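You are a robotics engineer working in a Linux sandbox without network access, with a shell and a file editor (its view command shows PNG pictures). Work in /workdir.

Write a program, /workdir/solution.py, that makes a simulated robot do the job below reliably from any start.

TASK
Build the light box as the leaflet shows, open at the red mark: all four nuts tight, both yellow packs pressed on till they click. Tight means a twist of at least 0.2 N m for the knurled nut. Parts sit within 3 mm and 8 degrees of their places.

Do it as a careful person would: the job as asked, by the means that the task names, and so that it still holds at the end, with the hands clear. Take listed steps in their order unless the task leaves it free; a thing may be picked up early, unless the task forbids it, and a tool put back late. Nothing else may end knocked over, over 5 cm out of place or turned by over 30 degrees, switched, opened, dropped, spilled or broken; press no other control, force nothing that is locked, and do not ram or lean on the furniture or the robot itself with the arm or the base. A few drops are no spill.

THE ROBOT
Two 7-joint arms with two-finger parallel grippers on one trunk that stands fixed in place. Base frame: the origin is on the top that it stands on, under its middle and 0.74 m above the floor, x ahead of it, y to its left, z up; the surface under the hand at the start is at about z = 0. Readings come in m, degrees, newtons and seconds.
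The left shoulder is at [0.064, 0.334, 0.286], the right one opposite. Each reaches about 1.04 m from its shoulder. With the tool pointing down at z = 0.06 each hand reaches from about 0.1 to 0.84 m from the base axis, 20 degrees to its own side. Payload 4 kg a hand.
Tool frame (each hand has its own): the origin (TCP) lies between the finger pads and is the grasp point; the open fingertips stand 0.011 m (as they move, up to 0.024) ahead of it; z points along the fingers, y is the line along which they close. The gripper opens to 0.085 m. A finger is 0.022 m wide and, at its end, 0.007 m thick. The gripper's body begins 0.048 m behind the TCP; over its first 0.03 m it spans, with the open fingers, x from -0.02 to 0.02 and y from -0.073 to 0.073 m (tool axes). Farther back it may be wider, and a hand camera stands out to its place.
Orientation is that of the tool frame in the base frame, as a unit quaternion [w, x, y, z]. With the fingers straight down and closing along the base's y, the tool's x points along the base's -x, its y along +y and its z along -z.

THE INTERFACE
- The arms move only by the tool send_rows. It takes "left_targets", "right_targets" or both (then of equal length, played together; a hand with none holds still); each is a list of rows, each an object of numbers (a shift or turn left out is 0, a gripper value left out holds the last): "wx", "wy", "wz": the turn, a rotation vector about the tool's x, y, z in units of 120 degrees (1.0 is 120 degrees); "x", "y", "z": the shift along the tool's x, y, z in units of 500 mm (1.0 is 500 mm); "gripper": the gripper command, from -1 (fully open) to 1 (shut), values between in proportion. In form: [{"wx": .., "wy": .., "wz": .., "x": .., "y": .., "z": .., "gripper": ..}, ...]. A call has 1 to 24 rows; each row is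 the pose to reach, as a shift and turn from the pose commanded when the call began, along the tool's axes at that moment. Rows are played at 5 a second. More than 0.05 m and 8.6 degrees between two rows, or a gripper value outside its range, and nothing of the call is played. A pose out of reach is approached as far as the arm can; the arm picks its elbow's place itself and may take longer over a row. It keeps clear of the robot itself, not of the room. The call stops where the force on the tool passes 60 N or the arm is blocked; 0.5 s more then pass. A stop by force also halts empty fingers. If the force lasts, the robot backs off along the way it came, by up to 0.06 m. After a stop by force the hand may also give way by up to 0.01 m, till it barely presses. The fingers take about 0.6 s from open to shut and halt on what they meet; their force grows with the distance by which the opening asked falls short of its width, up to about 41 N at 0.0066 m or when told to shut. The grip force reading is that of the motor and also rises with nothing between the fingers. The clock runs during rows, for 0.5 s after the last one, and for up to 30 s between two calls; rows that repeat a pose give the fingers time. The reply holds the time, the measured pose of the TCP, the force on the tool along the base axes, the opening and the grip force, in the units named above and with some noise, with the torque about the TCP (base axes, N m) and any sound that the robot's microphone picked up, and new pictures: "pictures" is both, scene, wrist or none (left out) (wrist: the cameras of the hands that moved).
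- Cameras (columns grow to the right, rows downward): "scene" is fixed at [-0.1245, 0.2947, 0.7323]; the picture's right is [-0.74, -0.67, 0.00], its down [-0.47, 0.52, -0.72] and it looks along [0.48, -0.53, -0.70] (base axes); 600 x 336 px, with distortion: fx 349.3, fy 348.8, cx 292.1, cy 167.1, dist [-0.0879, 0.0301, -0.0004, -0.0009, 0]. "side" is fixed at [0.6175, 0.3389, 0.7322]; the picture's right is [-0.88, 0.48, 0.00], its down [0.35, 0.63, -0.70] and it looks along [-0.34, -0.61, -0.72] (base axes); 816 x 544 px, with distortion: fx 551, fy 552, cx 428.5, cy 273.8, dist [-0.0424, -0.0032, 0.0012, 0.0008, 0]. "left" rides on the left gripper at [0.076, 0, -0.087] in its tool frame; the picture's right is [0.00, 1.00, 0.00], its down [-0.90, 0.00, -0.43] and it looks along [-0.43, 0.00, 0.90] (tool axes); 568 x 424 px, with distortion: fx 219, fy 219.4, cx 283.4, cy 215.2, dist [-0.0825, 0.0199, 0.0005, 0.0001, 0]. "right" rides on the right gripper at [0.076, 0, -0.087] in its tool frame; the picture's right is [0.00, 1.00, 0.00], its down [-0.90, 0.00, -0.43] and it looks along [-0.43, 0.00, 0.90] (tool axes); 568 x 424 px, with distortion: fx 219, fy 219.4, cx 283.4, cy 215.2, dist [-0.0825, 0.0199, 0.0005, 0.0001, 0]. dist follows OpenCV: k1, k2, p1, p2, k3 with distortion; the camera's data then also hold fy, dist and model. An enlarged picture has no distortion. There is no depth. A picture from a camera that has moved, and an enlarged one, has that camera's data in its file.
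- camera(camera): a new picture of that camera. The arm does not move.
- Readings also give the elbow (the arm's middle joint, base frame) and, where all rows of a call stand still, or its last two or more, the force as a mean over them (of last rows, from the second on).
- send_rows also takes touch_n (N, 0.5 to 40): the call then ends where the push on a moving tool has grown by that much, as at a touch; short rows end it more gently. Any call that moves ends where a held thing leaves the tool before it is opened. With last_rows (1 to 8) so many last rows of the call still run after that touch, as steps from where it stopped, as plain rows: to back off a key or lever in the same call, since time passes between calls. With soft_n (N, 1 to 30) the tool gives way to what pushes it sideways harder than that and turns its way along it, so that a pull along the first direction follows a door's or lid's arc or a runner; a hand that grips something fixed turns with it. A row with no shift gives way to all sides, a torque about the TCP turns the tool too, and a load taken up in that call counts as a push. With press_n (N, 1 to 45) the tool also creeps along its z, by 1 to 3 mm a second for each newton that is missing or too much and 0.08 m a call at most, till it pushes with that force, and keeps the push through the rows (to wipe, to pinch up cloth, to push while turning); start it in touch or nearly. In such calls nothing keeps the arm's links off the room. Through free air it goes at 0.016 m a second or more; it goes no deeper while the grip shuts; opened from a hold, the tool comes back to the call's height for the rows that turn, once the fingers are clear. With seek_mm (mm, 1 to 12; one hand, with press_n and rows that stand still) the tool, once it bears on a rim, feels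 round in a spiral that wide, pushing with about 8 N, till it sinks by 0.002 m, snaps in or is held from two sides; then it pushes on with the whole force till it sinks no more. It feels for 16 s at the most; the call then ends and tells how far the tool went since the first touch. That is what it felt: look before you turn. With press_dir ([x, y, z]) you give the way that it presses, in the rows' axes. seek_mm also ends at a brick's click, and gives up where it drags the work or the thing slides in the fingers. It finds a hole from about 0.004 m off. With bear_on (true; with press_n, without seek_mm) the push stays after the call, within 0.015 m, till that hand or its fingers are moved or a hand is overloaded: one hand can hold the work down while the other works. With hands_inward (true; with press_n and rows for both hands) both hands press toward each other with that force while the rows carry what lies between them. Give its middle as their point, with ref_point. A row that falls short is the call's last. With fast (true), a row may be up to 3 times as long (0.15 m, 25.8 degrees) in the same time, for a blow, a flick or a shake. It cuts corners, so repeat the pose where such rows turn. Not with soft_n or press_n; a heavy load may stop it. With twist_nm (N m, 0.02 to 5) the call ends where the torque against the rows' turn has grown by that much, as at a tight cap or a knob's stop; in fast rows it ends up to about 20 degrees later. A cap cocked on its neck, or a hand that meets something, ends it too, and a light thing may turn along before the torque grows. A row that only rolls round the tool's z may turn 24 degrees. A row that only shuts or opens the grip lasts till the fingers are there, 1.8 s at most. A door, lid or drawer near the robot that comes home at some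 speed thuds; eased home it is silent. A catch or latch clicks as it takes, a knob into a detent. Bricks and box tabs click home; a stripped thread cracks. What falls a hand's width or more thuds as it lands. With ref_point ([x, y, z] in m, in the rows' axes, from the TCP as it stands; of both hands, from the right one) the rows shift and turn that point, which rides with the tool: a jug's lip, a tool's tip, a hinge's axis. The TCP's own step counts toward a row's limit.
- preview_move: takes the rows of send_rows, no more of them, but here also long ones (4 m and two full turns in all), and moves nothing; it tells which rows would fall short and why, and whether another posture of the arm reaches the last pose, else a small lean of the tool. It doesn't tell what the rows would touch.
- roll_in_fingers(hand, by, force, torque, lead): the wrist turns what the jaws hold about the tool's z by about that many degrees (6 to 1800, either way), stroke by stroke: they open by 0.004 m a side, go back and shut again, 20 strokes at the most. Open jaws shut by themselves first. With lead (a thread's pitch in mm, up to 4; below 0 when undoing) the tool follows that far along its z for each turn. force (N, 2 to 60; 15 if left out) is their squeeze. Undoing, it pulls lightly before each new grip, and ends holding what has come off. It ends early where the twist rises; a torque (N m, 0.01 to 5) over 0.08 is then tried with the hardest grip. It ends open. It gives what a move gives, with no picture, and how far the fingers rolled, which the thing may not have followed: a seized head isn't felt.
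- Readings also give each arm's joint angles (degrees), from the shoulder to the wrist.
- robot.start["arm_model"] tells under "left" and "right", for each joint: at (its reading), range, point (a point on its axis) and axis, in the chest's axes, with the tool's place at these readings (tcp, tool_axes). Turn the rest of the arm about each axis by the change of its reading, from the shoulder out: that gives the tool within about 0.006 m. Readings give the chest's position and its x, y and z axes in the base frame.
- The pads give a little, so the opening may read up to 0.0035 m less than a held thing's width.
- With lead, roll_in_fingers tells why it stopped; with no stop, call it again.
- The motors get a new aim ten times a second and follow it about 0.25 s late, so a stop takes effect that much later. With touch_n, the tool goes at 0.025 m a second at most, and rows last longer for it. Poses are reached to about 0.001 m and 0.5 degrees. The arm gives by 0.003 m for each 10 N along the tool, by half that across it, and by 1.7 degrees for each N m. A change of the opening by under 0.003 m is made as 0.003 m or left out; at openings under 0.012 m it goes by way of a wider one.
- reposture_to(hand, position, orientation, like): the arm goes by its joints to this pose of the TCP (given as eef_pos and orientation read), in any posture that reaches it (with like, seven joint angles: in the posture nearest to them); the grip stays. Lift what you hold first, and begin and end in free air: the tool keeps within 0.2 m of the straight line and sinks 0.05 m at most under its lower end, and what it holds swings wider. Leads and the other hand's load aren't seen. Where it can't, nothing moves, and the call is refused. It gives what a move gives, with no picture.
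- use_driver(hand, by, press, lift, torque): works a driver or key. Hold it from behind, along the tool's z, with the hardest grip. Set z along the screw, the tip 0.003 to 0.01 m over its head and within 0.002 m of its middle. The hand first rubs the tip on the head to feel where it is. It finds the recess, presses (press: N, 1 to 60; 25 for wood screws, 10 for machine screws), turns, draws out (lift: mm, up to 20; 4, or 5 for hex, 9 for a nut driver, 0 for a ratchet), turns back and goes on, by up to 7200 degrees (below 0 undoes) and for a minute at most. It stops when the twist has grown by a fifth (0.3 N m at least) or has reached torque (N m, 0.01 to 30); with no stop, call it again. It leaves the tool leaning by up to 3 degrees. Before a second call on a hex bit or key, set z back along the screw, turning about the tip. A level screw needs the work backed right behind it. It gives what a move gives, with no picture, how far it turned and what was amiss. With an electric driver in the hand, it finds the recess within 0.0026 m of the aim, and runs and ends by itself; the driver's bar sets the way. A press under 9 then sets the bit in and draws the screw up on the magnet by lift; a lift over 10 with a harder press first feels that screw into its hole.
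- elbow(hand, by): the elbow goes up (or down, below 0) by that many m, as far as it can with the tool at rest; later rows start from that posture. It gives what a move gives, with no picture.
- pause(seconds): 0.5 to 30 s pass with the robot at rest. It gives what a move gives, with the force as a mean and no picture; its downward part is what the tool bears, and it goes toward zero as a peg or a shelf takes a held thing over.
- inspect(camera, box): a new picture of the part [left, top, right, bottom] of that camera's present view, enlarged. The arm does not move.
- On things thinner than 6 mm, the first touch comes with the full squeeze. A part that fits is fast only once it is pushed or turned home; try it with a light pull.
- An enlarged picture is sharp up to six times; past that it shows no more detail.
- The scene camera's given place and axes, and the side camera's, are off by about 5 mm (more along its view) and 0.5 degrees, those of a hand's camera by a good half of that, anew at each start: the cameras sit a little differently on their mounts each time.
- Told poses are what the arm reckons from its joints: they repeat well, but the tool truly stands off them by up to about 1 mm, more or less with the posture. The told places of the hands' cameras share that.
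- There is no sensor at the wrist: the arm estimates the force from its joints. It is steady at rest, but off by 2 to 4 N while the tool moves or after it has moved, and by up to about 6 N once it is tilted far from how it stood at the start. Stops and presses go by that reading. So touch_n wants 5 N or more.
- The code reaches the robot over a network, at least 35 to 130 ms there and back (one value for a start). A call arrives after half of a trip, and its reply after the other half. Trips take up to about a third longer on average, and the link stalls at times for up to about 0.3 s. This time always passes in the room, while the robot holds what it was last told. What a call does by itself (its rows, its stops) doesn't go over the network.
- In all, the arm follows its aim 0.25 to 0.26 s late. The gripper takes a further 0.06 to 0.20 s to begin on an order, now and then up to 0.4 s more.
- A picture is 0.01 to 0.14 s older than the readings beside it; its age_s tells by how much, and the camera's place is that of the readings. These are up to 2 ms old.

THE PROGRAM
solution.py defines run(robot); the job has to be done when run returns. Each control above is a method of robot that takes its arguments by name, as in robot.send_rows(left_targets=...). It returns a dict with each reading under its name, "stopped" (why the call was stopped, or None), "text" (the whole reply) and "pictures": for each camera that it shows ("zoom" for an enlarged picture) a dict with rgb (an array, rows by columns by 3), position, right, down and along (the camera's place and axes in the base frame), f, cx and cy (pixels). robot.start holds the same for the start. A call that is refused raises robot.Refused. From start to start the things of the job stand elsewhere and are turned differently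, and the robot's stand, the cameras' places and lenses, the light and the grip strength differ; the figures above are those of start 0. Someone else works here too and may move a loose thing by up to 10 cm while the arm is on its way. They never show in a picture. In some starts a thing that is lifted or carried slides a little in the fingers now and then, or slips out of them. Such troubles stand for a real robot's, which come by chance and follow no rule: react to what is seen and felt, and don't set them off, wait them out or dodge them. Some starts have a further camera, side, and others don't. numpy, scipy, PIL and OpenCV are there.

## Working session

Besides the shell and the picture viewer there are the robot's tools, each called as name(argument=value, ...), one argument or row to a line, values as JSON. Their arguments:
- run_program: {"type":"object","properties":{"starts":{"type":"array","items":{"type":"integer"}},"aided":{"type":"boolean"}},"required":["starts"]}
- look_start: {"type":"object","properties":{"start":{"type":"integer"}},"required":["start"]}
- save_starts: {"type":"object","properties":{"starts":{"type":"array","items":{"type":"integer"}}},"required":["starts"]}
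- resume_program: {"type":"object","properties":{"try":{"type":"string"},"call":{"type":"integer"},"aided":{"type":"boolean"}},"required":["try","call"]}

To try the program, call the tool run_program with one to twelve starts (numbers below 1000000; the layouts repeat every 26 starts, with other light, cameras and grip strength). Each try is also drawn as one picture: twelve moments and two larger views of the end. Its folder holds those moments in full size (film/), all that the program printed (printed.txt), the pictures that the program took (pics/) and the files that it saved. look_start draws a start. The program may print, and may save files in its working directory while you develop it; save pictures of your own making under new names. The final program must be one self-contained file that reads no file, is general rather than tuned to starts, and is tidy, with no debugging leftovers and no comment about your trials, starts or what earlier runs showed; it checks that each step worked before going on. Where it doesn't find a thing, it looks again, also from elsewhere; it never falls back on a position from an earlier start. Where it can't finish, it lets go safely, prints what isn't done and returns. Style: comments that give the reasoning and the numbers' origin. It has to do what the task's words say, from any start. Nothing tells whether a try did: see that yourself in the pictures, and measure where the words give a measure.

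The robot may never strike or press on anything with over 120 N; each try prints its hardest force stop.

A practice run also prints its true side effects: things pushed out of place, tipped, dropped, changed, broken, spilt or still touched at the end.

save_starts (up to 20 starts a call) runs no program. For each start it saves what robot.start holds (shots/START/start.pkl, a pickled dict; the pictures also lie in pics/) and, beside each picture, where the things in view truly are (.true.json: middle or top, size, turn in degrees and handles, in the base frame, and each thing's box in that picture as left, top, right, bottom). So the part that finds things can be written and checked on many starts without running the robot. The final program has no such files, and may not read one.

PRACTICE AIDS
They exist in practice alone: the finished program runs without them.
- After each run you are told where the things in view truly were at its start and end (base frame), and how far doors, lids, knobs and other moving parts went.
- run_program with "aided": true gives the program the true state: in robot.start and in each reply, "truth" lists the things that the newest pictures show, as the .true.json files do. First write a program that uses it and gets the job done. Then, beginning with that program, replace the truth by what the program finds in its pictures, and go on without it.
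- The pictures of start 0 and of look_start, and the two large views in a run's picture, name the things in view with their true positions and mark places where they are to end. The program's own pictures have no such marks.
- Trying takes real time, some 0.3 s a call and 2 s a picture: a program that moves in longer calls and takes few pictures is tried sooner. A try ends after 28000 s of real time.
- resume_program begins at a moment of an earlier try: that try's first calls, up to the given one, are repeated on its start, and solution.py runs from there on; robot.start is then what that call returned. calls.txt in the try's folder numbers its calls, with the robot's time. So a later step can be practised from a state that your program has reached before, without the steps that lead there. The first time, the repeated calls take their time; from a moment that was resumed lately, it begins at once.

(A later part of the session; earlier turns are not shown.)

```bash
cd /workdir && cat src/10_base.py src/20_shapes.py src/25_parts.py
```

```text
from contextlib import suppress
from copy import copy
from itertools import islice

import cv2
import numpy as np
from scipy import fft
from scipy.ndimage import distance_transform_edt
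from scipy.optimize import least_squares
from scipy.spatial.transform import Rotation

MM = 0.001
UP = np.array([0.0, 0.0, 1.0])


class Trouble(Exception):
    """A step went wrong in a way that its caller may try again."""


# ---------------------------------------------------------------- geometry

def frame(p=(0, 0, 0), R=None):
    T = np.eye(4)
    T[:3, 3] = p
    if R is not None:
        T[:3, :3] = R
    return T


def rot(axis, degrees):
    return frame(R=Rotation.from_euler(axis, degrees, degrees=True).as_matrix())


def flat(x, y, z, yaw):
    return frame((x, y, z)) @ rot("z", yaw)


def shifted(T, d):
    return frame(d) @ T


def inv(T):
    return frame(-T[:3, :3].T @ T[:3, 3], T[:3, :3].T)


def apply(T, P):
    return np.asarray(P, float) @ T[:3, :3].T + T[:3, 3]


def twist(v):
    """Six numbers (shift in m, rotation vector in rad) as a frame."""
    return frame(v[:3], Rotation.from_rotvec(v[3:]).as_matrix())


def untwist(T):
    return np.r_[T[:3, 3], Rotation.from_matrix(T[:3, :3]).as_rotvec()]


def yaw_of(T):
    return np.degrees(np.arctan2(T[1, 0], T[0, 0]))


def upright(T):
    return flat(*T[:3, 3], yaw_of(T))


def wrap(angle, period=360.0):
    return (angle + period / 2) % period - period / 2


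def apart(A, B):
    return np.linalg.norm(A[:2, 3] - B[:2, 3])


def unit(v):
    return v / np.maximum(np.linalg.norm(v, axis=-1, keepdims=True), 1e-12)


def hand_pose(p, yaw, lean=0.0):
    """Fingers down, the hand camera on the side that yaw points to; lean tips
    the wrist toward the camera's side, about the line along which the jaws close."""
    return flat(*p, yaw) @ rot("y", lean) @ rot("x", 180)


def above(hand, height):
    """The hand drawn back upward in the plane of its pads, as it has to for a part that leans sideways."""
    return shifted(hand, unit(UP - hand[:3, 1] * hand[2, 1]) * height)


def lean_of(T):
    return np.degrees(np.arctan2(-T[2, 0], -T[2, 2]))


# ---------------------------------------------------------------- shapes

def rectangle(lx, ly, x=0.0, y=0.0):
    return np.array([(-1, -1), (1, -1), (1, 1), (-1, 1)]) * [lx / 2, ly / 2] + [x, y]


def circle(diameter, x=0.0, y=0.0, n=24):
    a = np.arange(n) * 2 * np.pi / n
    return np.c_[np.cos(a), np.sin(a)] * diameter / 2 + [x, y]


class Solid:
    """An upright convex prism; it hides what is behind it and must not be run into."""

    def __init__(self, outline, z0, z1):
        side = np.roll(outline, -1, 0) - outline
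        out = unit(np.c_[side[:, 1], -side[:, 0], np.zeros(len(side))])
        self.normals = np.vstack([out, UP, -UP])
        self.offsets = np.r_[(out[:, :2] * outline).sum(1), z1, -z0]
        self.corners = np.array([(x, y, z) for x, y in outline for z in (z0, z1)])

    def moved(self, T):
        new = copy(self)
        new.normals, new.corners = self.normals @ T[:3, :3].T, apply(T, self.corners)
        new.offsets = self.offsets + new.normals @ T[:3, 3]
        return new

    def distance(self, P):
        return (P @ self.normals.T - self.offsets).max(-1)

    def hides(self, eye, P, grow):
        start = self.normals @ eye - self.offsets - grow
        rate = (P - eye) @ self.normals.T
        t = -start / np.where(np.abs(rate) < 1e-9, 1e-9, rate)
        enter = np.where(rate < 0, t, -np.inf).max(1)
        leave = np.where(rate >= 0, t, np.inf).min(1)
        return (enter < leave) & (enter < 1) & (leave > 0)


class Shape:
    """A part as solids and as points along its edges, each with the edge's
    direction and the normals of the two faces that meet there.  The origin is
    the middle of the underside, x runs along the length."""

    def __init__(self, solids=()):
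        self.solids = list(solids)
        self.points = np.zeros((0, 4, 3))

    def moved(self, T):
        new = Shape(solid.moved(T) for solid in self.solids)
        new.points = self.points @ T[:3, :3].T
        new.points[:, 0] += T[:3, 3]
        return new

    def edge(self, a, b, face1, face2, step):
        a, b = np.array(a, float), np.array(b, float)
        n = max(1, round(np.linalg.norm(b - a) / step))
        new = [(a + (b - a) * (i + 0.5) / n, unit(b - a), face1, face2) for i in range(n)]
        self.points = np.concatenate([self.points, np.array(new, float)])
        return self

    def rim(self, outline, z, step, up=1, out=1):
        """The edge round a top (up=1) or bottom face; out=-1 for a hole, 0 for a print."""
        for a, b in zip(outline, np.roll(outline, -1, 0)):
            side = unit(np.array([b[1] - a[1], a[0] - b[0], 0])) * out if out else UP
            self.edge([*a, z], [*b, z], UP * up, side, step)
        return self

    def solid(self, outline, z0, z1):
        self.solids.append(Solid(outline, z0, z1))
        return self

    def sides(self, outline, z0, z1, step):
        faces = Solid(outline, z0, z1).normals[:-2]
        for i, corner in enumerate(outline):
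            self.edge([*corner, z0], [*corner, z1], faces[i], faces[i - 1], step)
        return self

    def block(self, outline, z0, z1, step):
        self.solid(outline, z0, z1).rim(outline, z1, step).rim(outline, z0, step, up=-1)
        return self.sides(outline, z0, z1, step)


# Sizes were measured in enlarged pictures, heights also by touch.  Edges are a little
# rounded, so that a block's outline looks half a millimetre smaller than the block.
ROUNDED = 0.5 * MM
PLATE, RECESS_FLOOR, ROD_TOP = 14 * MM, 8 * MM, 156 * MM
POST_TOP, RAIL_TOP, BAR_TOP = 124 * MM, 132 * MM, 144 * MM
RODS = rectangle(180 * MM, 130 * MM)


def box_shape(length, width, height, step):
    return Shape().block(rectangle(length - ROUNDED, width - ROUNDED), 0, height, step)


def round_shape(diameter, z0, z1, chamfer=0.0):
    side, low, high = circle(diameter, n=48), z0 + chamfer, z1 - chamfer
    shape = Shape().solid(side, z0, high).sides(side, low, high, 2 * MM)
    return shape.rim(circle(diameter - 2 * chamfer, n=48), z1, 5 * MM).rim(side, low, 5 * MM, up=-1)


def pack_shape(length=50 * MM, width=22 * MM, height=20 * MM, r=2.5 * MM):
    """The pack's edges are so round that only its silhouette is sharp."""
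    shape = Shape().solid(rectangle(length - r, width - r), r / 2, height - r / 2)
    inner = rectangle(length - 2 * r, width - 2 * r)
    for a, b in zip(inner, np.roll(inner, -1, 0)):
        side = unit(np.array([b[1] - a[1], a[0] - b[0], 0]))
        for z, up in ((height - r, UP), (r, -UP)):
            faces = [side * np.cos(t) + up * np.sin(t) for t in np.linspace(0, np.pi / 2, 7)]
            for f, g in zip(faces, faces[1:]):
                out = unit(f + g) * r
                shape.edge(np.r_[a, z] + out, np.r_[b, z] + out, f, g, np.linalg.norm(b - a) / 16)
    return shape


def plate_shape():
    shape = box_shape(0.21, 0.16, PLATE, 6 * MM)
    for x, y in RODS:
        shape.solid(rectangle(8 * MM, 8 * MM, x, y), 0, ROD_TOP)
    return shape


def rods_shape(places):
    """The rods' threaded ends: 6 mm thick, chamfered to 4 mm."""
    shape = Shape()
    for x, y in places:
        thread = circle(6 * MM, x, y)
        shape.solid(thread, 0, ROD_TOP - 1.5 * MM).sides(thread, POST_TOP, ROD_TOP - 1.5 * MM, MM)
        shape.rim(circle(4 * MM, x, y), ROD_TOP, MM)
    return shape


def post_shape():
    half, groove, core, height = 12 * MM, 2.25 * MM, 7.6 * MM, 110 * MM
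    side = np.array([(-half, -half), (-groove, -half), (-groove, -core), (groove, -core), (groove, -half)])
    section = np.vstack([side @ rot("z", -a)[:2, :2] for a in (0, 90, 180, 270)])
    shape = Shape().solid(rectangle(2 * half, 2 * half), 0, height)
    shape.rim(section, height, 1.5 * MM).rim(rectangle(8.7 * MM, 8.7 * MM), height, 1.5 * MM, out=-1)
    shape.rim(section, 0, 1.5 * MM, up=-1)
    faces = shape.solids[0].normals[:4]
    for i in range(4):
        for k, other in ((0, faces[i - 1]), (1, faces[i]), (4, faces[i])):
            shape.edge([*section[5 * i + k], 0], [*section[5 * i + k], height], faces[i], other, 6 * MM)
    return shape


def panel_shape(length, height=108 * MM):
    """Seen edge on, a panel shows its length only by its short edges, so these get more points."""
    shape = box_shape(length, 3.3 * MM, height, 3 * MM)
    for x in (-1, 1):
        for z, up in ((0, -UP), (height, UP)):
            end = x * (length - ROUNDED) / 2
            shape.edge([end, -MM, z], [end, MM, z], up, [x, 0, 0], 0.25 * MM)
    return shape


def strip_shape(length, height):
    shape = box_shape(length, 24 * MM, height, 3 * MM)
    for x in (-1, 1):
        shape.rim(circle(8 * MM, x * (length / 2 - 12 * MM), n=16), height, MM, out=-1)
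    return shape


def bar_shape():
    shape = strip_shape(204 * MM, 12 * MM)
    for x in (-1, 1):
        shape.rim(rectangle(8 * MM, 8 * MM, x * 12 * MM), 12 * MM, MM, out=0)
    return shape


def nut_shape():
    """The knurled ring with the hole through it and the hub below it."""
    hole, hub = circle(8 * MM, n=16), circle(16 * MM, n=48)
    shape = round_shape(26 * MM, 4 * MM, 16 * MM).rim(hole, 16 * MM, MM, out=-1)
    return shape.solid(hub, 0, 4 * MM).rim(hub, 0, MM, up=-1).rim(hole, 0, MM, up=-1, out=-1)


# Colours as mean and spread of log red/green, log green/blue and log green, each less that of
# the wooden table, which takes out the camera's cast and gain.  Measured over many pictures.
COLOURS = {"wood": ((0.02, 0.03, -0.15), (0.06, 0.06, 0.6)),
           "mark": ((0.64, -0.22, -0.55), (0.25, 0.12, 0.5)),
           "base": ((-0.29, -0.19, 0.2), (0.05, 0.05, 0.5)),
           "puck": ((-0.11, -0.15, 0.05), (0.04, 0.05, 0.45)),
           "post": ((-0.16, -0.29, -0.1), (0.06, 0.06, 0.6)),
           "backdrop": ((-0.33, -0.46, -0.85), (0.08, 0.08, 0.5)),
           "diffuser": ((-0.15, -0.27, -0.25), (0.07, 0.1, 0.6)),
           "rail": ((0.55, 0.15, -0.45), (0.18, 0.25, 0.6)),
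           "light bar": ((-0.16, -0.29, -0.85), (0.06, 0.07, 0.5)),
           "nut": ((-0.02, 0.38, -0.05), (0.13, 0.15, 0.7)),
           "pack": ((0.05, 0.95, -0.2), (0.15, 0.35, 0.7))}


class Kind:
    """A kind of part in one stance.  It looks the same after a turn by symmetry (a fine step stands for
    round) and is laid out at the heights in feet: on its holder or on the table.  The jaws open by spare
    a side and take it bite below its top, at one of the grips (offset toward the camera, turn)."""

    def __init__(self, name, shape, size, symmetry, feet=(0,), bite=0, spare=0, grips=((0, 0),)):
        self.name, self.colour, self.shape, self.symmetry, self.grips = name, name, shape, symmetry, grips
        self.length, self.width, self.height = self.size = np.array(size) * MM
        self.feet, self.bite, self.spare = np.array(feet) * MM, bite * MM, spare * MM
        self.round = symmetry < 90
        self.outline = circle(self.width) if self.round else rectangle(self.length, self.width)
        self.body = Solid(self.outline, 0, self.height)
        self.corners = Solid(rectangle(self.length, self.width), 0, self.height).corners
        # Points just inside the part: from any side they show its colour.
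        self.skin = np.c_[np.vstack([self.outline * 0.6, self.outline * 0.4]),
                          [self.height - min(self.height / 8, 0.012)] * 2 * len(self.outline)]
        self.stances, self.before, self.tip, self.axis = [self], self, frame(), UP * self.round

    def tipped(self, turn, back, symmetry=180, colour=None):
        """Adds the stance in which the part has fallen over from this one, toward x (turn 0) or y (turn 90).
        tip turns it back by so many degrees: from 45 a part topples onto its broad side by itself."""
        def fall(angle):
            return rot("z", turn) @ rot("y", angle) @ rot("z", -turn)

        size = np.abs(fall(90)[:3, :3] @ self.size) / MM
        T = frame(UP * size[2] * MM / 2) @ fall(90) @ frame(-UP * self.height / 2)
        # At 45 degrees the fingers' corners reach 13.5 mm from the grip, and must clear the table both times.
        # A finger that ends up under a toppling part needs 9.5 mm of it to stick out.
        offset = max(16 - self.height / MM / 2, self.height / MM / 2 - 30) * (back == 90)
        bite = min(size[2] - (2.5 if back == 90 else 9.5), size[2] / 2 + 11, 40)
        grips = [(offset, turn), (-offset, turn + 180), (0, turn + 90), (0, turn + 270)]
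        kind = Kind(self.name, self.shape.moved(T), size, symmetry, (0,), bite, self.spare / MM, grips)
        edge = frame(self.size * [1, 1, 0] / 2)
        kind.stances, kind.before, kind.tip = self.stances, self, edge @ fall(90 - back) @ inv(edge) @ inv(T)
        kind.axis, kind.colour = apply(fall(90), self.axis), colour or self.name
        self.stances.append(kind)
        return kind


BASE = Kind("base", plate_shape(), (210, 160, 14), 180)
PUCK = Kind("puck", round_shape(0.05, 0, 0.024, MM), (50, 50, 24), 15, bite=15, spare=7)
POST = Kind("post", post_shape(), (24, 24, 110), 90, (10, 0), bite=32, spare=7)
BACKDROP = Kind("backdrop", panel_shape(0.164), (164, 3, 108), 180, (5,), bite=40, spare=10,
                grips=[(offset, 0) for offset in (20, 0, 40, -20)])
DIFFUSER = Kind("diffuser", panel_shape(0.114), (114, 3, 108), 180, (5,), bite=40, spare=10,
                grips=[(offset, 0) for offset in (0, 15, -15)])
RAIL = Kind("rail", strip_shape(0.154, 0.008), (154, 24, 8), 180, (12, 0), bite=7.5, spare=5)
BAR = Kind("light bar", bar_shape(), (204, 24, 12), 180, (12, 0), bite=10, spare=5,
           grips=[(offset, 0) for offset in (0, -20, 20, -42, 42)])
NUT = Kind("nut", nut_shape(), (26, 26, 16), 15, bite=13, spare=6)
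PACK = Kind("pack", pack_shape(), (50, 22, 20), 180, bite=14, spare=6, grips=[(0, 0), (0, 90)])
PANELS = BACKDROP, DIFFUSER
# How the parts lie after a fall.  Only the nut and the bar, with its cream strip, show which way up they are.
PUCK.tipped(0, 45)
POST.tipped(0, 90)
BACKDROP.tipped(90, 90)
DIFFUSER.tipped(90, 90)
RAIL.tipped(90, 45)
BAR.tipped(90, 45, 360)
BAR.tipped(0, 90, 360).tipped(0, 90, colour="puck")
NUT.tipped(0, 45, 360).tipped(0, 90, 15)
PACK.tipped(0, 45)
PACK.tipped(90, 60)
RECESS = Shape().rim(circle(51.5 * MM, n=48), PLATE, 5 * MM, out=-1)
SLOT = Shape().solid(rectangle(0.18, 0.04), -0.005, 0.022)


class Thing:
    def __init__(self, kind, pose, quality=1.0):
        self.kind, self.pose, self.quality = kind, pose, quality

    @property
    def middle(self):
        return apply(self.pose, UP * self.kind.height / 2)

    @property
    def gripped(self):
        """Its pose in the jaws, which stand a panel that leans in its slot upright over its foot."""
        roll = np.degrees(np.arcsin(self.pose[2, 1]))
        return self.pose @ rot("x", -roll if self.kind in PANELS and abs(roll) < 4 else 0)
```

```bash
cd /workdir && cat src/30_vision.py src/40_arm.py
```

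```text
# ---------------------------------------------------------------- pictures

class View:
    """A picture with its camera.  mount is the measured error of the told camera place."""

    def __init__(self, picture, mount=np.eye(4), blockers=()):
        self.rgb = np.asarray(picture["rgb"], np.float32)
        self.size = np.array(self.rgb.shape[1::-1])
        self.focal = np.array([picture["f"], picture.get("fy", picture["f"])])
        self.centre = np.array([picture["cx"], picture["cy"]])
        self.dist = picture.get("dist", np.zeros(5))
        axes = np.array([picture[k] for k in ("right", "down", "along")]).T
        self.told = frame(picture["position"], Rotation.from_matrix(axes).as_matrix())
        self.mount, self.blockers = mount, list(blockers)
        self._slopes = {}

    @property
    def pose(self):
        return self.told @ self.mount

    def project(self, P):
        Q = apply(inv(self.pose), P)
        depth = np.maximum(Q[..., 2], 1e-6)
        # The lens formula folds back far outside the picture, so clip there.
        x, y = np.clip(Q[..., 0] / depth, -2.2, 2.2), np.clip(Q[..., 1] / depth, -2.2, 2.2)
        k1, k2, p1, p2 = self.dist[:4]
        r = x * x + y * y
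        g = 1 + k1 * r + k2 * r * r
        return np.stack([x * g + 2 * p1 * x * y + p2 * (r + 2 * x * x),
                         y * g + p1 * (r + 2 * y * y) + 2 * p2 * x * y], -1) * self.focal + self.centre

    def shows(self, P, others=(), border=4):
        uv = self.project(P)
        seen = ((uv > border) & (uv < self.size - 1 - border)).all(-1)
        eye = self.pose[:3, 3]
        for shape, T, grow in [(s, T, 1.5 * MM) for s, T in self.blockers] + list(others):
            back = inv(T)
            for solid in shape.solids:
                seen[seen] = ~solid.hides(apply(back, eye), apply(back, P[seen]), grow)
        return seen

    def slopes(self, level):
        """Gradients of brightness and of two colour ratios at 1/2**level of the size.
        Ratios don't change in a shadow, so they count more than brightness."""
        if level not in self._slopes:
            small = cv2.GaussianBlur(self.rgb, (0, 0), 0.8)
            for _ in range(level):
                small = cv2.pyrDown(small)
            r, g, b = np.moveaxis(np.log(small + 20), -1, 0)
            layers = np.dstack([g, 2.5 * (r - g), 2 * (g - b)])
            self._slopes[level] = np.stack([cv2.Sobel(layers, cv2.CV_32F, *d, scale=1 / 8)
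                                            for d in ((1, 0), (0, 1))], -1)
        return self._slopes[level]


def sample(image, uv):
    flat_uv = np.float32(uv).reshape(len(uv), -1, 2)
    got = cv2.remap(image, flat_uv[..., 0], flat_uv[..., 1], cv2.INTER_LINEAR, borderMode=cv2.BORDER_REPLICATE)
    return got.reshape(uv.shape[:-1] + image.shape[2:])


def outline_in(view, shape, T, axes, others):
    """The shape's visible edge points: pixels, edge normals, and how the pixels
    move with each of the given twists of the shape."""
    P, along, face1, face2 = np.moveaxis(shape.points, 1, 0)
    ray = unit(apply(inv(T), view.pose[:3, 3]) - P)
    a, b, bend = (face1 * ray).sum(1), (face2 * ray).sum(1), (face1 * face2).sum(1)
    # The facets of a round side show no edge except along its silhouette.
    keep = np.where((bend > 0.9) & (bend < 0.9999), a * b < 0, np.maximum(a, b) > 0.02)
    keep &= np.abs((along * ray).sum(1)) < 0.985
    P, along = P[keep], along[keep]
    keep = view.shows(apply(T, P), [(shape, T, -0.6 * MM)] + [(s, S, 1 * MM) for s, S in others])
    P, along = P[keep], along[keep]
    uv = view.project(apply(T, P))
    tangent = unit(view.project(apply(T, P + along * 1e-4)) - uv)
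    moves = [(view.project(apply(T @ twist(a * 1e-4), P)) - uv) / 1e-4 for a in axes]
    return uv, tangent[:, ::-1] * [1, -1], np.stack(moves, -1)


def edge_strength(view, level, uv, normal):
    """0 to 1: how clearly an edge with this normal runs through each pixel."""
    slopes = view.slopes(level)
    at = np.clip(np.rint(uv / 2 ** level).astype(int), 0, np.array(slopes.shape[1::-1]) - 1)
    g = slopes[at[..., 1], at[..., 0]]
    nx, ny = np.float32(normal[..., :1]), np.float32(normal[..., 1:])
    across = np.sqrt(((g[..., 0] * nx + g[..., 1] * ny) ** 2).sum(-1))
    along = np.sqrt(((g[..., 1] * nx - g[..., 0] * ny) ** 2).sum(-1))
    net = np.maximum(across - along, 0)
    return net / (net + 0.06)


def nearest_edges(view, uv, normal, reach):
    """For each point the sub-pixel distance to the best edge across it, and whether there is one."""
    steps = np.arange(-reach - 1.5, reach + 1.6, 0.5)
    tangent = normal[:, ::-1] * [1, -1]
    line = uv[:, None] + steps[:, None] * normal[:, None]
    profile = sum(sample(view.rgb, line + t * tangent[:, None]) for t in (-2, -1, 0, 1, 2)) / 5
    change = profile[:, 4:] + profile[:, 3:-1] - profile[:, 1:-3] - profile[:, :-4]
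    slope = np.linalg.norm(change, axis=-1) / 3
    left, mid, right = slope[:, :-2], slope[:, 1:-1], slope[:, 2:]
    steps = steps[3:-3]
    merit = np.where((mid >= left) & (mid > right), np.sqrt(mid), 0) * np.exp(-0.7 * (steps / reach) ** 2)
    i, k = np.arange(len(uv)), merit.argmax(1)
    a, b, c = left[i, k], mid[i, k], right[i, k]
    offset = steps[k] + 0.25 * (a - c) / np.minimum(a - 2 * b + c, -1e-6)
    # Grain gives slopes of about one grey level a pixel.
    return offset, (merit[i, k] > 0) & (b > 2.0 + 0.008 * profile.mean((1, 2)))


X, Y, Z, ROLL, PITCH, YAW = np.eye(6)
DEG = np.radians(1)


class Fit:
    """quality is the share of the visible edge points that lie on an edge; hold is the
    mean square of how far these move with each freedom, which says how well it is fixed."""

    def __init__(self, pose, quality=0.0, hold=None):
        self.pose, self.quality, self.hold = pose, quality, hold


def search(views, shape, T, freedom, others):
    """Coarse-to-fine search of the pose over the ranges in freedom; the few best poses."""
    axes, ranges = np.array([a for a, _ in freedom]), np.array([r for _, r in freedom])
    seen = [(v,) + outline_in(v, shape, T, axes, others) for v in views]
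    seen = [(v, uv[::k], n[::k], J[::k]) for v, uv, n, J in seen if len(uv) for k in [1 + len(uv) // 160]]
    if not seen:
        return []
    pixels = np.sqrt(np.mean(np.concatenate([(J ** 2).sum(1) for _, _, _, J in seen]), 0))
    level = 0
    while level < 4 and np.prod(2 * np.ceil(ranges * pixels / 2 ** level / 1.5) + 1) > 5000:
        level += 1
    step = 1.5 * 2 ** level / pixels
    grid = [np.linspace(-r, r, 2 * int(np.ceil(r / s)) + 1) * (r > 0.4 * s) for r, s in zip(ranges, step)]
    tries = np.stack(np.meshgrid(*[np.unique(g) for g in grid]), -1).reshape(-1, len(axes))
    around = np.stack(np.meshgrid(*[(-1, 0, 1)] * len(axes)), -1).reshape(-1, len(axes))
    while True:
        score = sum(edge_strength(v, level, uv + np.einsum("nik,mk->mni", J, tries), n).sum(1)
                    for v, uv, n, J in seen)
        best = []
        for k in np.argsort(-score)[:300]:
            if len(best) < 6 and all(np.abs((tries[k] - b) / step).max() > 1.6 for b in best):
                best.append(tries[k])
        if level == 0:
            return [T @ twist(b @ axes) for b in best[:3]]
        level, step = level - 1, step / 2
        tries = np.concatenate([b + around * step for b in best])


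def refine(views, shape, T, freedom, others):
    axes, ranges = np.array([a for a, _ in freedom]), np.array([r for _, r in freedom])
    for reach in (4, 3, 2.5, 2, 2):
        rows = [(np.einsum("ni,nik->nk", n, J),) + nearest_edges(v, uv, n, reach)
                for v in views for uv, n, J in [outline_in(v, shape, T, axes, others)] if len(uv)]
        if not rows:
            return Fit(T)
        A, offset, found = (np.concatenate(c) for c in zip(*rows))
        move = np.zeros(len(axes))
        for _ in range(4):
            w = found / (1 + ((offset - A @ move) / (0.3 * reach)) ** 2) ** 2
            # The weak prior keeps a freedom that the picture says nothing about where it was.
            move = np.linalg.solve((A.T * w) @ A + np.diag(9 / ranges ** 2), (A.T * w) @ offset)
        T = T @ twist(move @ axes)
    # The few extra points in the divisor keep a mostly hidden shape from scoring well.
    return Fit(T, np.sum(found & (np.abs(offset - A @ move) < 1.2)) / (len(offset) + 2), (A.T * w) @ A / (w.sum() + 2))


def fit(views, shape, T, freedom, others=()):
    """Lay a shape's edges on those in the pictures.  freedom lists (twist, range) in the shape's own axes."""
    fits = [refine(views, shape, S, freedom, others) for S in search(views, shape, T, freedom, others)]
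    return max(fits, key=lambda f: f.quality, default=Fit(T))


def on_table(reach, turn=0.0):
    return [(X, reach), (Y, reach)] + ([(YAW, turn * DEG)] if turn else [])


def about(T, freedom):
    """Twists given in the frame T, as twists in the frame that T is given in."""
    return [(untwist(T @ twist(a * 1e-4) @ inv(T)) / 1e-4, r) for a, r in freedom]


# ---------------------------------------------------------------- the arm

# From the arm model: the right shoulder, and the lengths of upper arm, forearm and wrist to TCP.
SHOULDER = np.array([0.06, -0.33, 0.286])
UPPER_ARM, FOREARM, HAND_LENGTH = 0.4208, 0.3143, 0.3095
ELBOW = 0.088  # the housings round it reach 0.084 m from the told point
OPEN = 0.085


def azimuth(p):
    return np.degrees(np.arctan2(p[1] - SHOULDER[1], p[0] - SHOULDER[0]))


def posture(T, side=1):
    """Joint angles for a hand pose with the elbow up, in the upright plane through
    shoulder and wrist, where it can't swing into the wall.  side is -1 for the left arm."""
    wrist = T[:3, 3] - HAND_LENGTH * T[:3, 2] - SHOULDER * [1, side, 1]
    heading, d = np.degrees(np.arctan2(wrist[1], wrist[0])), np.linalg.norm(wrist)

    def angle(p, q, opposite):
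        return np.degrees(np.arccos(np.clip((p * p + q * q - opposite ** 2) / (2 * p * q), -1, 1)))

    elbow = 180 - angle(UPPER_ARM, FOREARM, d)
    shoulder = np.degrees(np.arccos(wrist[2] / d)) - angle(UPPER_ARM, d, FOREARM)
    rest = inv(rot("z", heading) @ rot("y", shoulder + elbow)) @ T @ rot("z", 180)
    a, b, c = Rotation.from_matrix(rest[:3, :3]).as_euler("ZYZ", degrees=True)
    if abs(a) > 90:
        a, b, c = wrap(a + 180), -b, wrap(c + 180)
    return np.array([heading * side, shoulder, 0, elbow, -a * side, b, -c * side])


def links(q):
    """Elbow and hand frames of the right arm in such a posture."""
    elbow = frame(SHOULDER) @ rot("z", q[0]) @ rot("y", q[1]) @ frame(UP * UPPER_ARM)
    wrist = elbow @ rot("y", q[3]) @ frame(UP * FOREARM) @ rot("z", -q[4]) @ rot("y", q[5])
    return elbow, wrist @ frame(UP * HAND_LENGTH) @ rot("z", 180 - q[6])


def tips_ahead(opening):
    """How far the fingertips stand ahead of the TCP: 11 mm when open, 24 mm when shut, on 57 mm links."""
    return 0.011 + 0.057 * (np.sqrt(1 - (0.64 - max(OPEN - opening, 0) / 0.114) ** 2) - 0.768)


def hand_balls(opening):
    """The hand as balls (x, y, z, radius in the tool frame), sized from pictures of it."""
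    h, t = opening / 2 / MM, tips_ahead(opening) / MM
    half = [(x, h + 3.5, t - z, 4) for x in (-7, 0, 7) for z in (4, 12, 22, 32)]
    half += [(x, h + y, t - z, 9) for x in (-6, 6) for y, z in ((10, 42), (20, 54))]
    half += [(0, 50 + h / 4, -55, 14), (0, 50 + h / 4, -78, 14), (0, 30, -62, 21)]
    half += [(-42, 8, -112, 24), (55, 25, -175, 30)]
    axis = [(0, 0, -z, 42) for z in (92, 120, 150)] + [(0, 0, -z, 50) for z in (190, 230, 270, 310)]
    return np.array(half + [(x, -y, z, r) for x, y, z, r in half] + axis + [(52, 0, -112, 18), (82, 0, -98, 23)]) * MM


class Dropped(Trouble):
    """The held part has left the jaws."""


class Refused(Trouble):
    """The robot wouldn't carry out a call; nothing has moved."""


class Arm:
    """The right arm.  Rows count from the pose last commanded, which is kept as aim."""

    def __init__(self, robot):
        self.robot, self.state = robot, dict(robot.start)
        self.aim = self.pose
        self.holding = None  # the width of what the jaws hold
        self.heard = ""

    def call(self, control, aim=None, **arguments):
        try:
            reply = getattr(self.robot, control)(**arguments)
        except self.robot.Refused as refusal:
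            raise Refused(f"{control} was refused: {refusal}")
        self.state.update(reply)
        self.heard += " ".join(line for line in reply["text"].splitlines() if line.startswith("heard"))
        self.aim = self.pose if reply["stopped"] or aim is None else aim
        if self.holding and self.opening < min(self.holding / 3, self.holding - 2 * MM):
            self.holding = None
            raise Dropped("the part slipped out of the jaws")
        return reply["stopped"]

    @property
    def pose(self):
        w, x, y, z = self.state["right_orientation"]
        return frame(self.state["right_eef_pos"], Rotation.from_quat([x, y, z, w]).as_matrix())

    @property
    def opening(self):
        return self.state["right_grip_width"]

    @property
    def force(self):
        """How hard the tool bears down."""
        return self.state["right_contact_force"][2]

    def picture(self, camera, box=None):
        self.call("inspect", self.aim, camera=camera, box=box) if box else self.call("camera", self.aim, camera=camera)
        return self.state["pictures"]["zoom" if box else camera]

    def reposture(self, T, hand="right"):
        x, y, z, w = Rotation.from_matrix(T[:3, :3]).as_quat().tolist()
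        return self.call("reposture_to", T if hand == "right" else self.aim, hand=hand, position=T[:3, 3].tolist(),
                         orientation=[w, x, y, z], like=posture(T, 1 if hand == "right" else -1).tolist())

    def play(self, poses, **options):
        rows = [dict(zip(("x", "y", "z", "wx", "wy", "wz"),
                         (untwist(inv(self.aim) @ T) / np.repeat([0.5, 120 * DEG], 3)).tolist())) for T in poses]
        return self.call("send_rows", None if "press_n" in options else poses[-1], right_targets=rows, **options)

    def move(self, T, step=0.02, **options):
        """A straight line to T, step metres (or four times as many radians) a row."""
        start = self.aim
        way = untwist(inv(start) @ T)
        n = max(1, int(np.ceil(max(np.linalg.norm(way[:3]), np.linalg.norm(way[3:]) / 4) / step)))
        poses = [start @ twist(way * (i + 1) / n) for i in range(n)]
        for i in range(0, n, 24):
            stopped = self.play(poses[i:i + 24], **options)
            if stopped:
                return stopped
        return None

    def grip(self, opening):
        self.holding = None
        self.call("send_rows", self.aim, right_targets=[{"gripper": float(np.clip(1 - 2 * opening / OPEN, -1, 1))}])
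```

```bash
cd /workdir && cat src/50_scene.py src/60_plan.py
```

```text
# ---------------------------------------------------------------- finding things

CELL = 2 * MM
TABLE = np.stack(np.meshgrid(np.arange(384) * CELL - 0.04, np.arange(640) * CELL - 0.82, [0.0], indexing="ij"), -1)[:, :, 0]


def tints(rgb):
    r, g, b = np.moveaxis(np.log(rgb + 6), -1, 0)
    return np.stack([r - g, g - b, g], -1)


def wood_tint(view):
    """The table's colour: the median of the bright, tan pixels over the work place."""
    P = TABLE[70:270:4, 200:460:4].reshape(-1, 3)
    t = tints(sample(view.rgb, view.project(P[view.shows(P)]))[:, None])[:, 0]
    return np.median(t[(t[:, 0] > 0.05) & (t[:, 0] < 0.5) & (t[:, 1] > 0.15) & (t[:, 1] < 0.8) & (t[:, 2] > 4.2)], 0)


def likeness(rgb, wood, colour):
    mean, spread = COLOURS[colour]
    return np.float32(np.exp(-0.5 * (((tints(rgb) - wood - mean) / spread) ** 2).sum(-1)))


def colour_at(views, wood, colour, P, others=()):
    """How well the colour fits at these points, as a mean over the views that show them."""
    got = [likeness(sample(v.rgb, v.project(Q)), wood, colour) for v in views
           for Q in [P[v.shows(P, [(s, T, 2 * MM) for s, T in others])]] if len(Q)]
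    return np.concatenate(got).mean() if got else 0.0


def covered(view, bodies, grow):
    """A mask of the pixels that these bodies cover, grow pixels wider."""
    mask = np.zeros(view.rgb.shape[:2], np.uint8)
    for shape, T in bodies:
        for solid in shape.solids:
            cv2.fillConvexPoly(mask, cv2.convexHull(np.int32(np.rint(view.project(apply(T, solid.corners))))), 1)
    return np.float32(cv2.dilate(mask, np.ones((2 * grow + 1,) * 2)))


def laid_out(view, image, P):
    """The image's values where the points P show, and 0 outside of it."""
    uv = np.float32(view.project(P))
    return cv2.remap(np.float32(image), uv[..., 0], uv[..., 1], cv2.INTER_LINEAR)


def overlay(views, wood, kind, foot, others):
    """All views laid on the plane of the part's top, where only things of that height
    agree: edges (strength and doubled angle as a complex number), and the part's colour."""
    edges, paint, total, most = 0, 0, 0, 1e-9
    P = TABLE + UP * (foot + kind.height)
    # Known bodies are blanked out, except for those of another kind that the part may lie on.
    alike = [stance.shape for stance in kind.stances]
    others = [(Shape(s for s in shape.solids if shape in alike or apply(T, s.corners)[:, 2].max() > foot + 3 * MM), T)
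              for shape, T in others]
    for view in views:
        clear = laid_out(view, 1 - covered(view, view.blockers + others, 2), P)
        weight = cv2.erode(clear, np.ones((3, 3))) / ((P - view.pose[:3, 3]) ** 2).sum(-1) ** 2
        layers = laid_out(view, tints(cv2.GaussianBlur(view.rgb, (0, 0), 0.6) + 14) * [2.5, 2, 1], P)
        slope = sum(cv2.Sobel(layers, cv2.CV_32F, *d, scale=1 / 8) * k for d, k in (((0, 1), 1), ((1, 0), 1j)))
        tensor = (slope ** 2).sum(-1)
        edges += weight * tensor / (np.abs(tensor) + 0.05 ** 2)
        paint += weight * laid_out(view, likeness(view.rgb, wood, kind.colour), TABLE + UP * (foot + kind.skin[0, 2]))
        total, most = total + weight, np.maximum(most, weight)
    # What one view alone shows may be at any height, so it counts half.
    return edges / (total + most), paint / (total + most)


def sightings(views, wood, kind, foot, others, count):
    """Things where the outline of the part's top lies on edges and holds its colour, best first."""
    edges, paint = (fft.fft2(np.complex64(m)) for m in overlay(views, wood, kind, foot, others))
    rim = np.moveaxis(Shape().rim(kind.outline, 0, CELL / 2).points, 1, 0)
    step = min(np.degrees(3 * CELL / kind.length), 15)
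    best, best_yaw = np.zeros(edges.shape), np.zeros(edges.shape)

    def matched(spectrum, P, values):
        pattern = np.zeros(spectrum.shape, np.complex64)
        np.add.at(pattern, tuple(np.rint(P[:, :2] / CELL).astype(int).T), values / len(P))
        return np.maximum(fft.ifft2(spectrum * np.conj(fft.fft2(pattern))).real, 0)

    for yaw in [0] if kind.round else np.arange(0, min(kind.symmetry, 180), step):
        T = rot("z", yaw)
        normal = apply(T, rim[3]) @ [1, 1j, 0]
        inside = np.vstack([apply(T, rim[0]) * k for k in (0.4, 0.55, 0.7)])
        score = matched(edges, apply(T, rim[0]), normal ** 2) * matched(paint, inside, 1.0)
        best, best_yaw = np.maximum(best, score), np.where(score > best, yaw, best_yaw)
    peaks = np.argwhere((best == cv2.dilate(best, np.ones((9, 9)))) & (best > 0.015))
    peaks = sorted(map(tuple, peaks), key=lambda at: -best[at])[:count]
    return [Thing(kind, flat(*TABLE[at][:2], foot, best_yaw[at] + turn), best[at])
            for at in peaks for turn in range(0, kind.symmetry, 180)]


def standing(kind, reach, turn):
    """The freedom of a loose part; a panel also leans in its slot."""
    lean = about(frame(UP * kind.height), [(ROLL, 3 * DEG)]) if kind in PANELS else []
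    return on_table(reach, 0 if kind.round else turn) + lean


def askew(kind, reach, turn):
    """The freedom of a part that may have fallen: all but the spin of a round one."""
    turns = [(axis, turn * DEG) for axis in (ROLL, PITCH, YAW) if abs(axis[3:] @ kind.axis) < 0.5]
    return about(frame(UP * kind.height / 2), [(axis, reach) for axis in (X, Y, Z)] + turns)


def overlap(a, b):
    """Whether the middle line of one thing runs through the other."""
    def inside(p, q):
        line = apply(inv(q.pose) @ p.pose, np.outer(np.linspace(-0.4, 0.4, 17), [p.kind.length, 0, 0]))
        return ((np.abs(line[:, :2]) < [q.kind.length / 2 + 4 * MM, q.kind.width / 2 + 8 * MM]).all(1)).any()
    return inside(a, b) or inside(b, a)


def rated(views, wood, guess, freedom, others):
    """The guess fitted in the three nearest views.  In many pictures real parts scored over 0.75 and look-alikes under 0.7."""
    kind, P = guess.kind, apply(guess.pose, guess.kind.skin)
    views = sorted(views, key=lambda v: np.linalg.norm(v.pose[:3, 3] - P[0]) / (v.shows(P).mean() + 1e-3))[:3]
    found = fit(views, kind.shape, guess.pose, freedom, others + [(SLOT, guess.pose)] * (kind in PANELS))
    colour = min(colour_at(views, wood, kind.colour, apply(found.pose, kind.skin), others) / 0.2, 1)
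    sunk = max(-apply(found.pose, kind.corners)[:, 2].min() - 2 * MM, 0)
    return Thing(kind, found.pose, found.quality * colour * (1 - sunk / 0.02))


def best_first(things, taken=()):
    """The things by quality, without those in the place of a better one or of a taken one."""
    kept = []
    for thing in sorted(things, key=lambda t: -t.quality):
        if not any(overlap(thing, t) for t in [*taken, *kept]):
            kept.append(thing)
    return kept


def detect(views, wood, kind, count, known):
    """Up to count parts, as they are laid out for the job, that are none of the known things."""
    others = [(t.kind.shape, t.pose) for t in known]
    things = [rated(views, wood, guess, standing(kind, 6 * MM, 3), others)
              for foot in kind.feet for guess in sightings(views, wood, kind, foot, others, count + 4)]
    return [t for t in best_first(things, known) if t.quality > 0.68][:count]


def hunt(views, wood, kind, feet, others, count, guesses=()):
    """What may be a part of this kind in any stance, also aslant, at about one of these heights."""
    guesses = list(guesses)
    for stance in kind.stances:
        found = [t for foot in feet for t in sightings(views, wood, stance, foot, others, count)]
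        guesses += sorted(found, key=lambda t: -t.quality)[:3 * count]
    return best_first(rated(views, wood, t, askew(t.kind, 7 * MM, 10), others) for t in guesses)


class Clutter:
    """Wall, leaflet and whatever else stands around: all the space through which
    no view shows the table or a known body.  That errs on the large side."""
    STEP = 3 * CELL

    def __init__(self, views, wood, bodies):
        floor, levels = TABLE[::3, ::3], np.arange(60) * self.STEP
        free = np.zeros((len(levels),) + floor.shape[:2], bool)
        votes = np.zeros(floor.shape[:2])
        for view in views:
            table = cv2.erode(np.float32(likeness(view.rgb, wood, "wood") > 0.2), np.ones((3, 3)))
            known, clear = covered(view, bodies, 4), 1 - covered(view, view.blockers, 3)
            free |= np.array([laid_out(view, np.maximum(table, known) * clear, floor + UP * z) > 0.5 for z in levels])
            votes += laid_out(view, (2 * table - 1) * (1 - known) * clear, floor)
        # Nothing hangs over the table, so above a free place all is free.  Specks are noise.
        height = np.uint8((~np.logical_or.accumulate(free)).sum(0))
        height = cv2.morphologyEx(cv2.medianBlur(height, 5), cv2.MORPH_CLOSE, np.ones((3, 3)))
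        # The leaflet at the far side slopes back at 60 degrees, which views from the front can't carve.
        behind = np.zeros(height.shape[1])
        for x, row in zip(floor[:, 0, 0], height):
            behind = (behind + 1) * (row > 0)
            if x > 0.45:
                row[:] = np.minimum(row, 0.08 / self.STEP + 2.2 * behind)
        solid = height[..., None] > np.arange(len(levels))
        self.gaps = (distance_transform_edt(~solid) - distance_transform_edt(solid)) * self.STEP
        self.bare = distance_transform_edt((votes > 0) & (height == 0)) * self.STEP
        # By touch, the wall stands at least 8 mm behind where the table seems to end.
        self.wall = np.median([floor[0, row.argmax(), 1] for row in height == 0 if row.any()]) - 8 * MM

    def cells(self, P):
        return tuple(np.clip(np.rint((P - TABLE[0, 0]) / self.STEP).astype(int), 0, np.array(self.gaps.shape) - 1).T)

    def distance(self, P):
        return self.gaps[self.cells(P)]

    def bare_table(self, P):
        """How far the bare table reaches round these points."""
        return self.bare[self.cells(P)[:2]]


# ---------------------------------------------------------------- planning

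CRUISE = 0.195  # hand and load cross the table above this: 35 mm over the finished box


def raised(T, load=()):
    """T moved up until fingertips and load (points in the tool frame) are at cruising height."""
    lowest = apply(T, [(-0.011, 0, 0.024), (0.011, 0, 0.024), *load])[:, 2].min()
    return shifted(T, UP * max(CRUISE - lowest, 0))


def reachable(T):
    """Within the joints' ranges (elbow 2 to 145, wrist 117 and 175 degrees), with a margin."""
    q = posture(T)
    return 22 < q[3] < 143 and abs(q[5]) < 113 and abs(q[6]) < 170 and (abs(q[4]) < 60 or abs(q[5]) > 25)


class Grip:
    """The hand in a part's frame: as it comes, and once the jaws are shut.  The two
    differ by the skew, through which the closing jaws turn a part that lies on the table."""

    def __init__(self, kind, lean=0, offset=0, turn=0, skew=0):
        self.span = kind.length if turn % 180 else kind.width
        a, s = np.radians(abs(lean)), np.radians(abs(skew))
        # The hand leans about a point 8 mm behind the fingertips, which goes
        # up so that the corners of the 22 mm wide fingers come no lower.
        pads = hand_pose(UP * (kind.height - kind.bite + (8 * np.cos(a) + 11 * np.sin(a)) * MM), 0, lean)
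        hand = pads @ frame([0, 0, 8 * MM - tips_ahead(self.span)])
        self.coming, self.shut = (rot("z", turn) @ flat(offset * MM, 0, 0, angle) @ hand for angle in (skew, 0))
        self.opening = self.span / np.cos(s) + (22 * MM / np.cos(a) + kind.bite * np.tan(a)) * np.tan(s) + 2 * kind.spare
        self.load = apply(inv(self.shut), kind.corners)
        balls = hand_balls(self.opening)
        self.fits = self.opening <= OPEN and (kind.body.distance(apply(self.coming, balls[:, :3])) > balls[:, 3] + MM).all()


class Room:
    """What the arm must not run into."""

    def __init__(self):
        # The robot's own parts: the right arm's column, the parked left arm, the camera mast.
        self.fixed = [Solid(circle(0.105, *SHOULDER[:2], n=12), 0, 0.34),
                      Solid(circle(0.15, SHOULDER[0], -SHOULDER[1], n=12), 0, 0.8),
                      Solid(circle(0.15, 0.03, 0, n=12), 0, 0.12),
                      Solid(circle(0.11, -0.02, 0, n=12), 0, 0.8)]
        self.wall, self.clutter, self.base, self.least_gap = -np.inf, None, None, 2 * MM
        # bumps are the hand's poses at which a grip has failed.
        self.loose, self.built, self.bumps = [], [], []

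    def bodies(self, but=None):
        """Shape and pose of each known part; built parts are kept in the base's frame."""
        found = [(t.kind.shape, t.pose) for t in self.loose if t is not but]
        found += [(t.kind.shape, self.base @ t.pose) for t in self.built if t is not but]
        return found + ([] if self.base is None else [(BASE.shape, self.base)])

    def box(self):
        """The base with what is built on it, as one coarse shape."""
        shape = plate_shape()
        for t in self.built:
            outline, z = t.kind.outline @ t.pose[:2, :2].T + t.pose[:2, 3], t.pose[2, 3]
            shape.block(outline, z, z + t.kind.height, 8 * MM)
        return shape

    def clearance(self, poses, opening, load=(), but=None):
        """The least gaps that hand, elbow and load leave at these hand poses: to what
        is known for sure, and to the clutter, which may be smaller than it seems."""
        balls = np.vstack([hand_balls(opening)] + [(*p, 0) for p in load])
        P = np.vstack([np.vstack([apply(T, balls[:, :3]), links(posture(T))[0][:3, 3]]) for T in poses])
        radius = np.tile(np.r_[balls[:, 3], ELBOW], len(poses))
        # Only fingers and load may come close to the table.
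        gap = np.minimum(P[:, 2] + 0.02 * (radius < 5 * MM), P[:, 1] - self.wall)
        for solid in self.fixed:
            gap = np.minimum(gap, solid.distance(P))
        low = P[:, 2] - radius < CRUISE
        for shape, T in self.bodies(but):
            Q = apply(inv(T), P[low])
            for solid in shape.solids:
                gap[low] = np.minimum(gap[low], solid.distance(Q))
        near = P[:, 2] < 0.45
        return (gap - radius).min(), (self.clutter.distance(P[near]) - radius[near]).min() if self.clutter else 1

    def handiest(self, poses, hand, opening, thing, load, swung=False):
        """Of these poses of a thing, the one where the hand (given in its
        frame) can best come straight down.  Returns a cost and that pose."""
        best = np.inf, None
        for S in poses:
            low = S @ hand
            high, q = raised(low, load), np.abs(posture(low))
            # Prefer the fingers upright, the wrist near the middle of its range, and the arm not swung round behind its column.
            slant = np.degrees(np.arccos(np.clip(-low[2, 2], -1, 1)))
            cost = slant / 16 + q[6] / 100 + max(q[0] - 80, 0) / 10
            cost += 3 * sum(np.abs(low - T).max() < 0.2 and apart(low, T) < 0.012 for T in self.bumps)
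            if cost < best[0] and slant < 58 and reachable(low) and reachable(high):
                way = [above(low, z) for z in np.arange(0, high[2, 3] - low[2, 3] + 0.02, 0.02)]
                gap, doubtful = self.clearance(way, opening, load if swung else (), but=thing)
                cost += np.inf if gap < self.least_gap else 8 * max(1 - min(gap, doubtful) / (15 * MM), 0) ** 2
                if cost < best[0]:
                    best = cost, S
        return best

    def plan(self, thing, goals, stance, skews=(0,)):
        """A grip that suits the thing and one of the goals, where it is to stand in this stance: its cost and (grip,
        pose to take it at, pose to put it at).  The hand leans only as far as reach, obstacles or tipping ask for."""
        best, kind = (np.inf, None), thing.kind
        tip = frame() if stance is kind else kind.tip
        sources = [thing.gripped @ rot("z", turn) for turn in range(0, 360, kind.symmetry)]
        goals = [T @ rot("z", turn) for T in goals for turn in range(0, 360, stance.symmetry)]
        choices = [(rank * 0.7 + abs(skew) / 8, lean, *where, skew)
                   for lean in range(-54, 49, 6) for rank, where in enumerate(kind.grips) for skew in skews]
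        for cost, *choice in sorted(choices, key=lambda choice: choice[0] + abs(choice[1]) / 8):
            if cost + abs(choice[0]) / 16 >= best[0]:
                continue
            grip = Grip(kind, *choice)
            if grip.fits and (tip @ grip.shut)[2, 2] < -0.5:
                taking, source = self.handiest(sources, grip.coming, grip.opening, thing, grip.load, choice[-1] != 0)
                if cost + taking < best[0]:
                    putting, target = self.handiest(goals, tip @ grip.shut, grip.opening, thing, grip.load)
                    if cost + taking + putting < best[0]:
                        best = cost + taking + putting, (grip, source, target)
        return best

    def free_spots(self, kind, near, count=10):
        """Poses on bare table with room for the fingers, at count places that lie
        some way apart; those at a handy distance from the shoulder come first."""
        line = np.outer(np.linspace(-0.5, 0.5, 9), [max(kind.length - kind.width, 0), 0, 0]) + UP * 0.013
        places, spots, room = TABLE[60:270:10, ::10].reshape(-1, 3), [], kind.width / 2 + 0.022
        rank = np.abs(np.linalg.norm(places[:, :2] - SHOULDER[:2], axis=1) - 0.33)

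        def free(P):
            return P[:, 1].min() > self.wall + 0.09 and self.clutter.bare_table(P).min() > room and all(
                solid.distance(apply(inv(S), P)).min() > room for shape, S in self.bodies() for solid in shape.solids)

        for p in places[np.argsort(rank + 0.2 * np.linalg.norm(places - near, axis=1))]:
            if count and all(np.linalg.norm(p - T[:3, 3]) > 0.05 for T in spots):
                turned = [flat(*p, azimuth(p) + turn) for turn in range(0, kind.symmetry, 45)]
                turned = [T for T in turned if free(apply(T, line))]
                spots, count = spots + turned, count - bool(turned)
        return spots

    def way_is_clear(self, A, B, opening, load):
        a, b = posture(A), posture(B)
        poses = [links(a + (b - a) * t)[1] for t in np.linspace(0, 1, 19)]
        ends = np.minimum(np.array(self.clearance([A, B], opening, load)) - MM, [12 * MM, 0])
        return all(self.clearance(poses, opening, load) >= ends)

    def route(self, A, B, opening, load):
        """The fewest stops that bring the hand from A to B.  Detours lead over the middle of the work place,
        where the wrist has room to turn, or past the wall with the upper arm upright or leaning back."""
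        a, b = posture(A), posture(B)
        if self.way_is_clear(A, B, opening, load):
            return [B]
        stops = [raised(links([heading, upper, 0, fore - upper, 0, 180 - fore, turn])[1], load)
                 for heading in (20, a[0], b[0]) for upper, fore in ((8, 115), (0, 120), (-15, 118)) for turn in (a[6], b[6])]
        stops = [T for T in stops if reachable(T) and min(self.clearance([T], opening, load)) > 12 * MM]
        ways = [[A]]
        for way in ways:
            for T in [T for T in stops if self.way_is_clear(way[-1], T, opening, load)]:
                if self.way_is_clear(T, B, opening, load):
                    return way[1:] + [T, B]
                stops = [S for S in stops if S is not T]
                ways.append(way + [T])
        raise Trouble("the arm found no free way")
```

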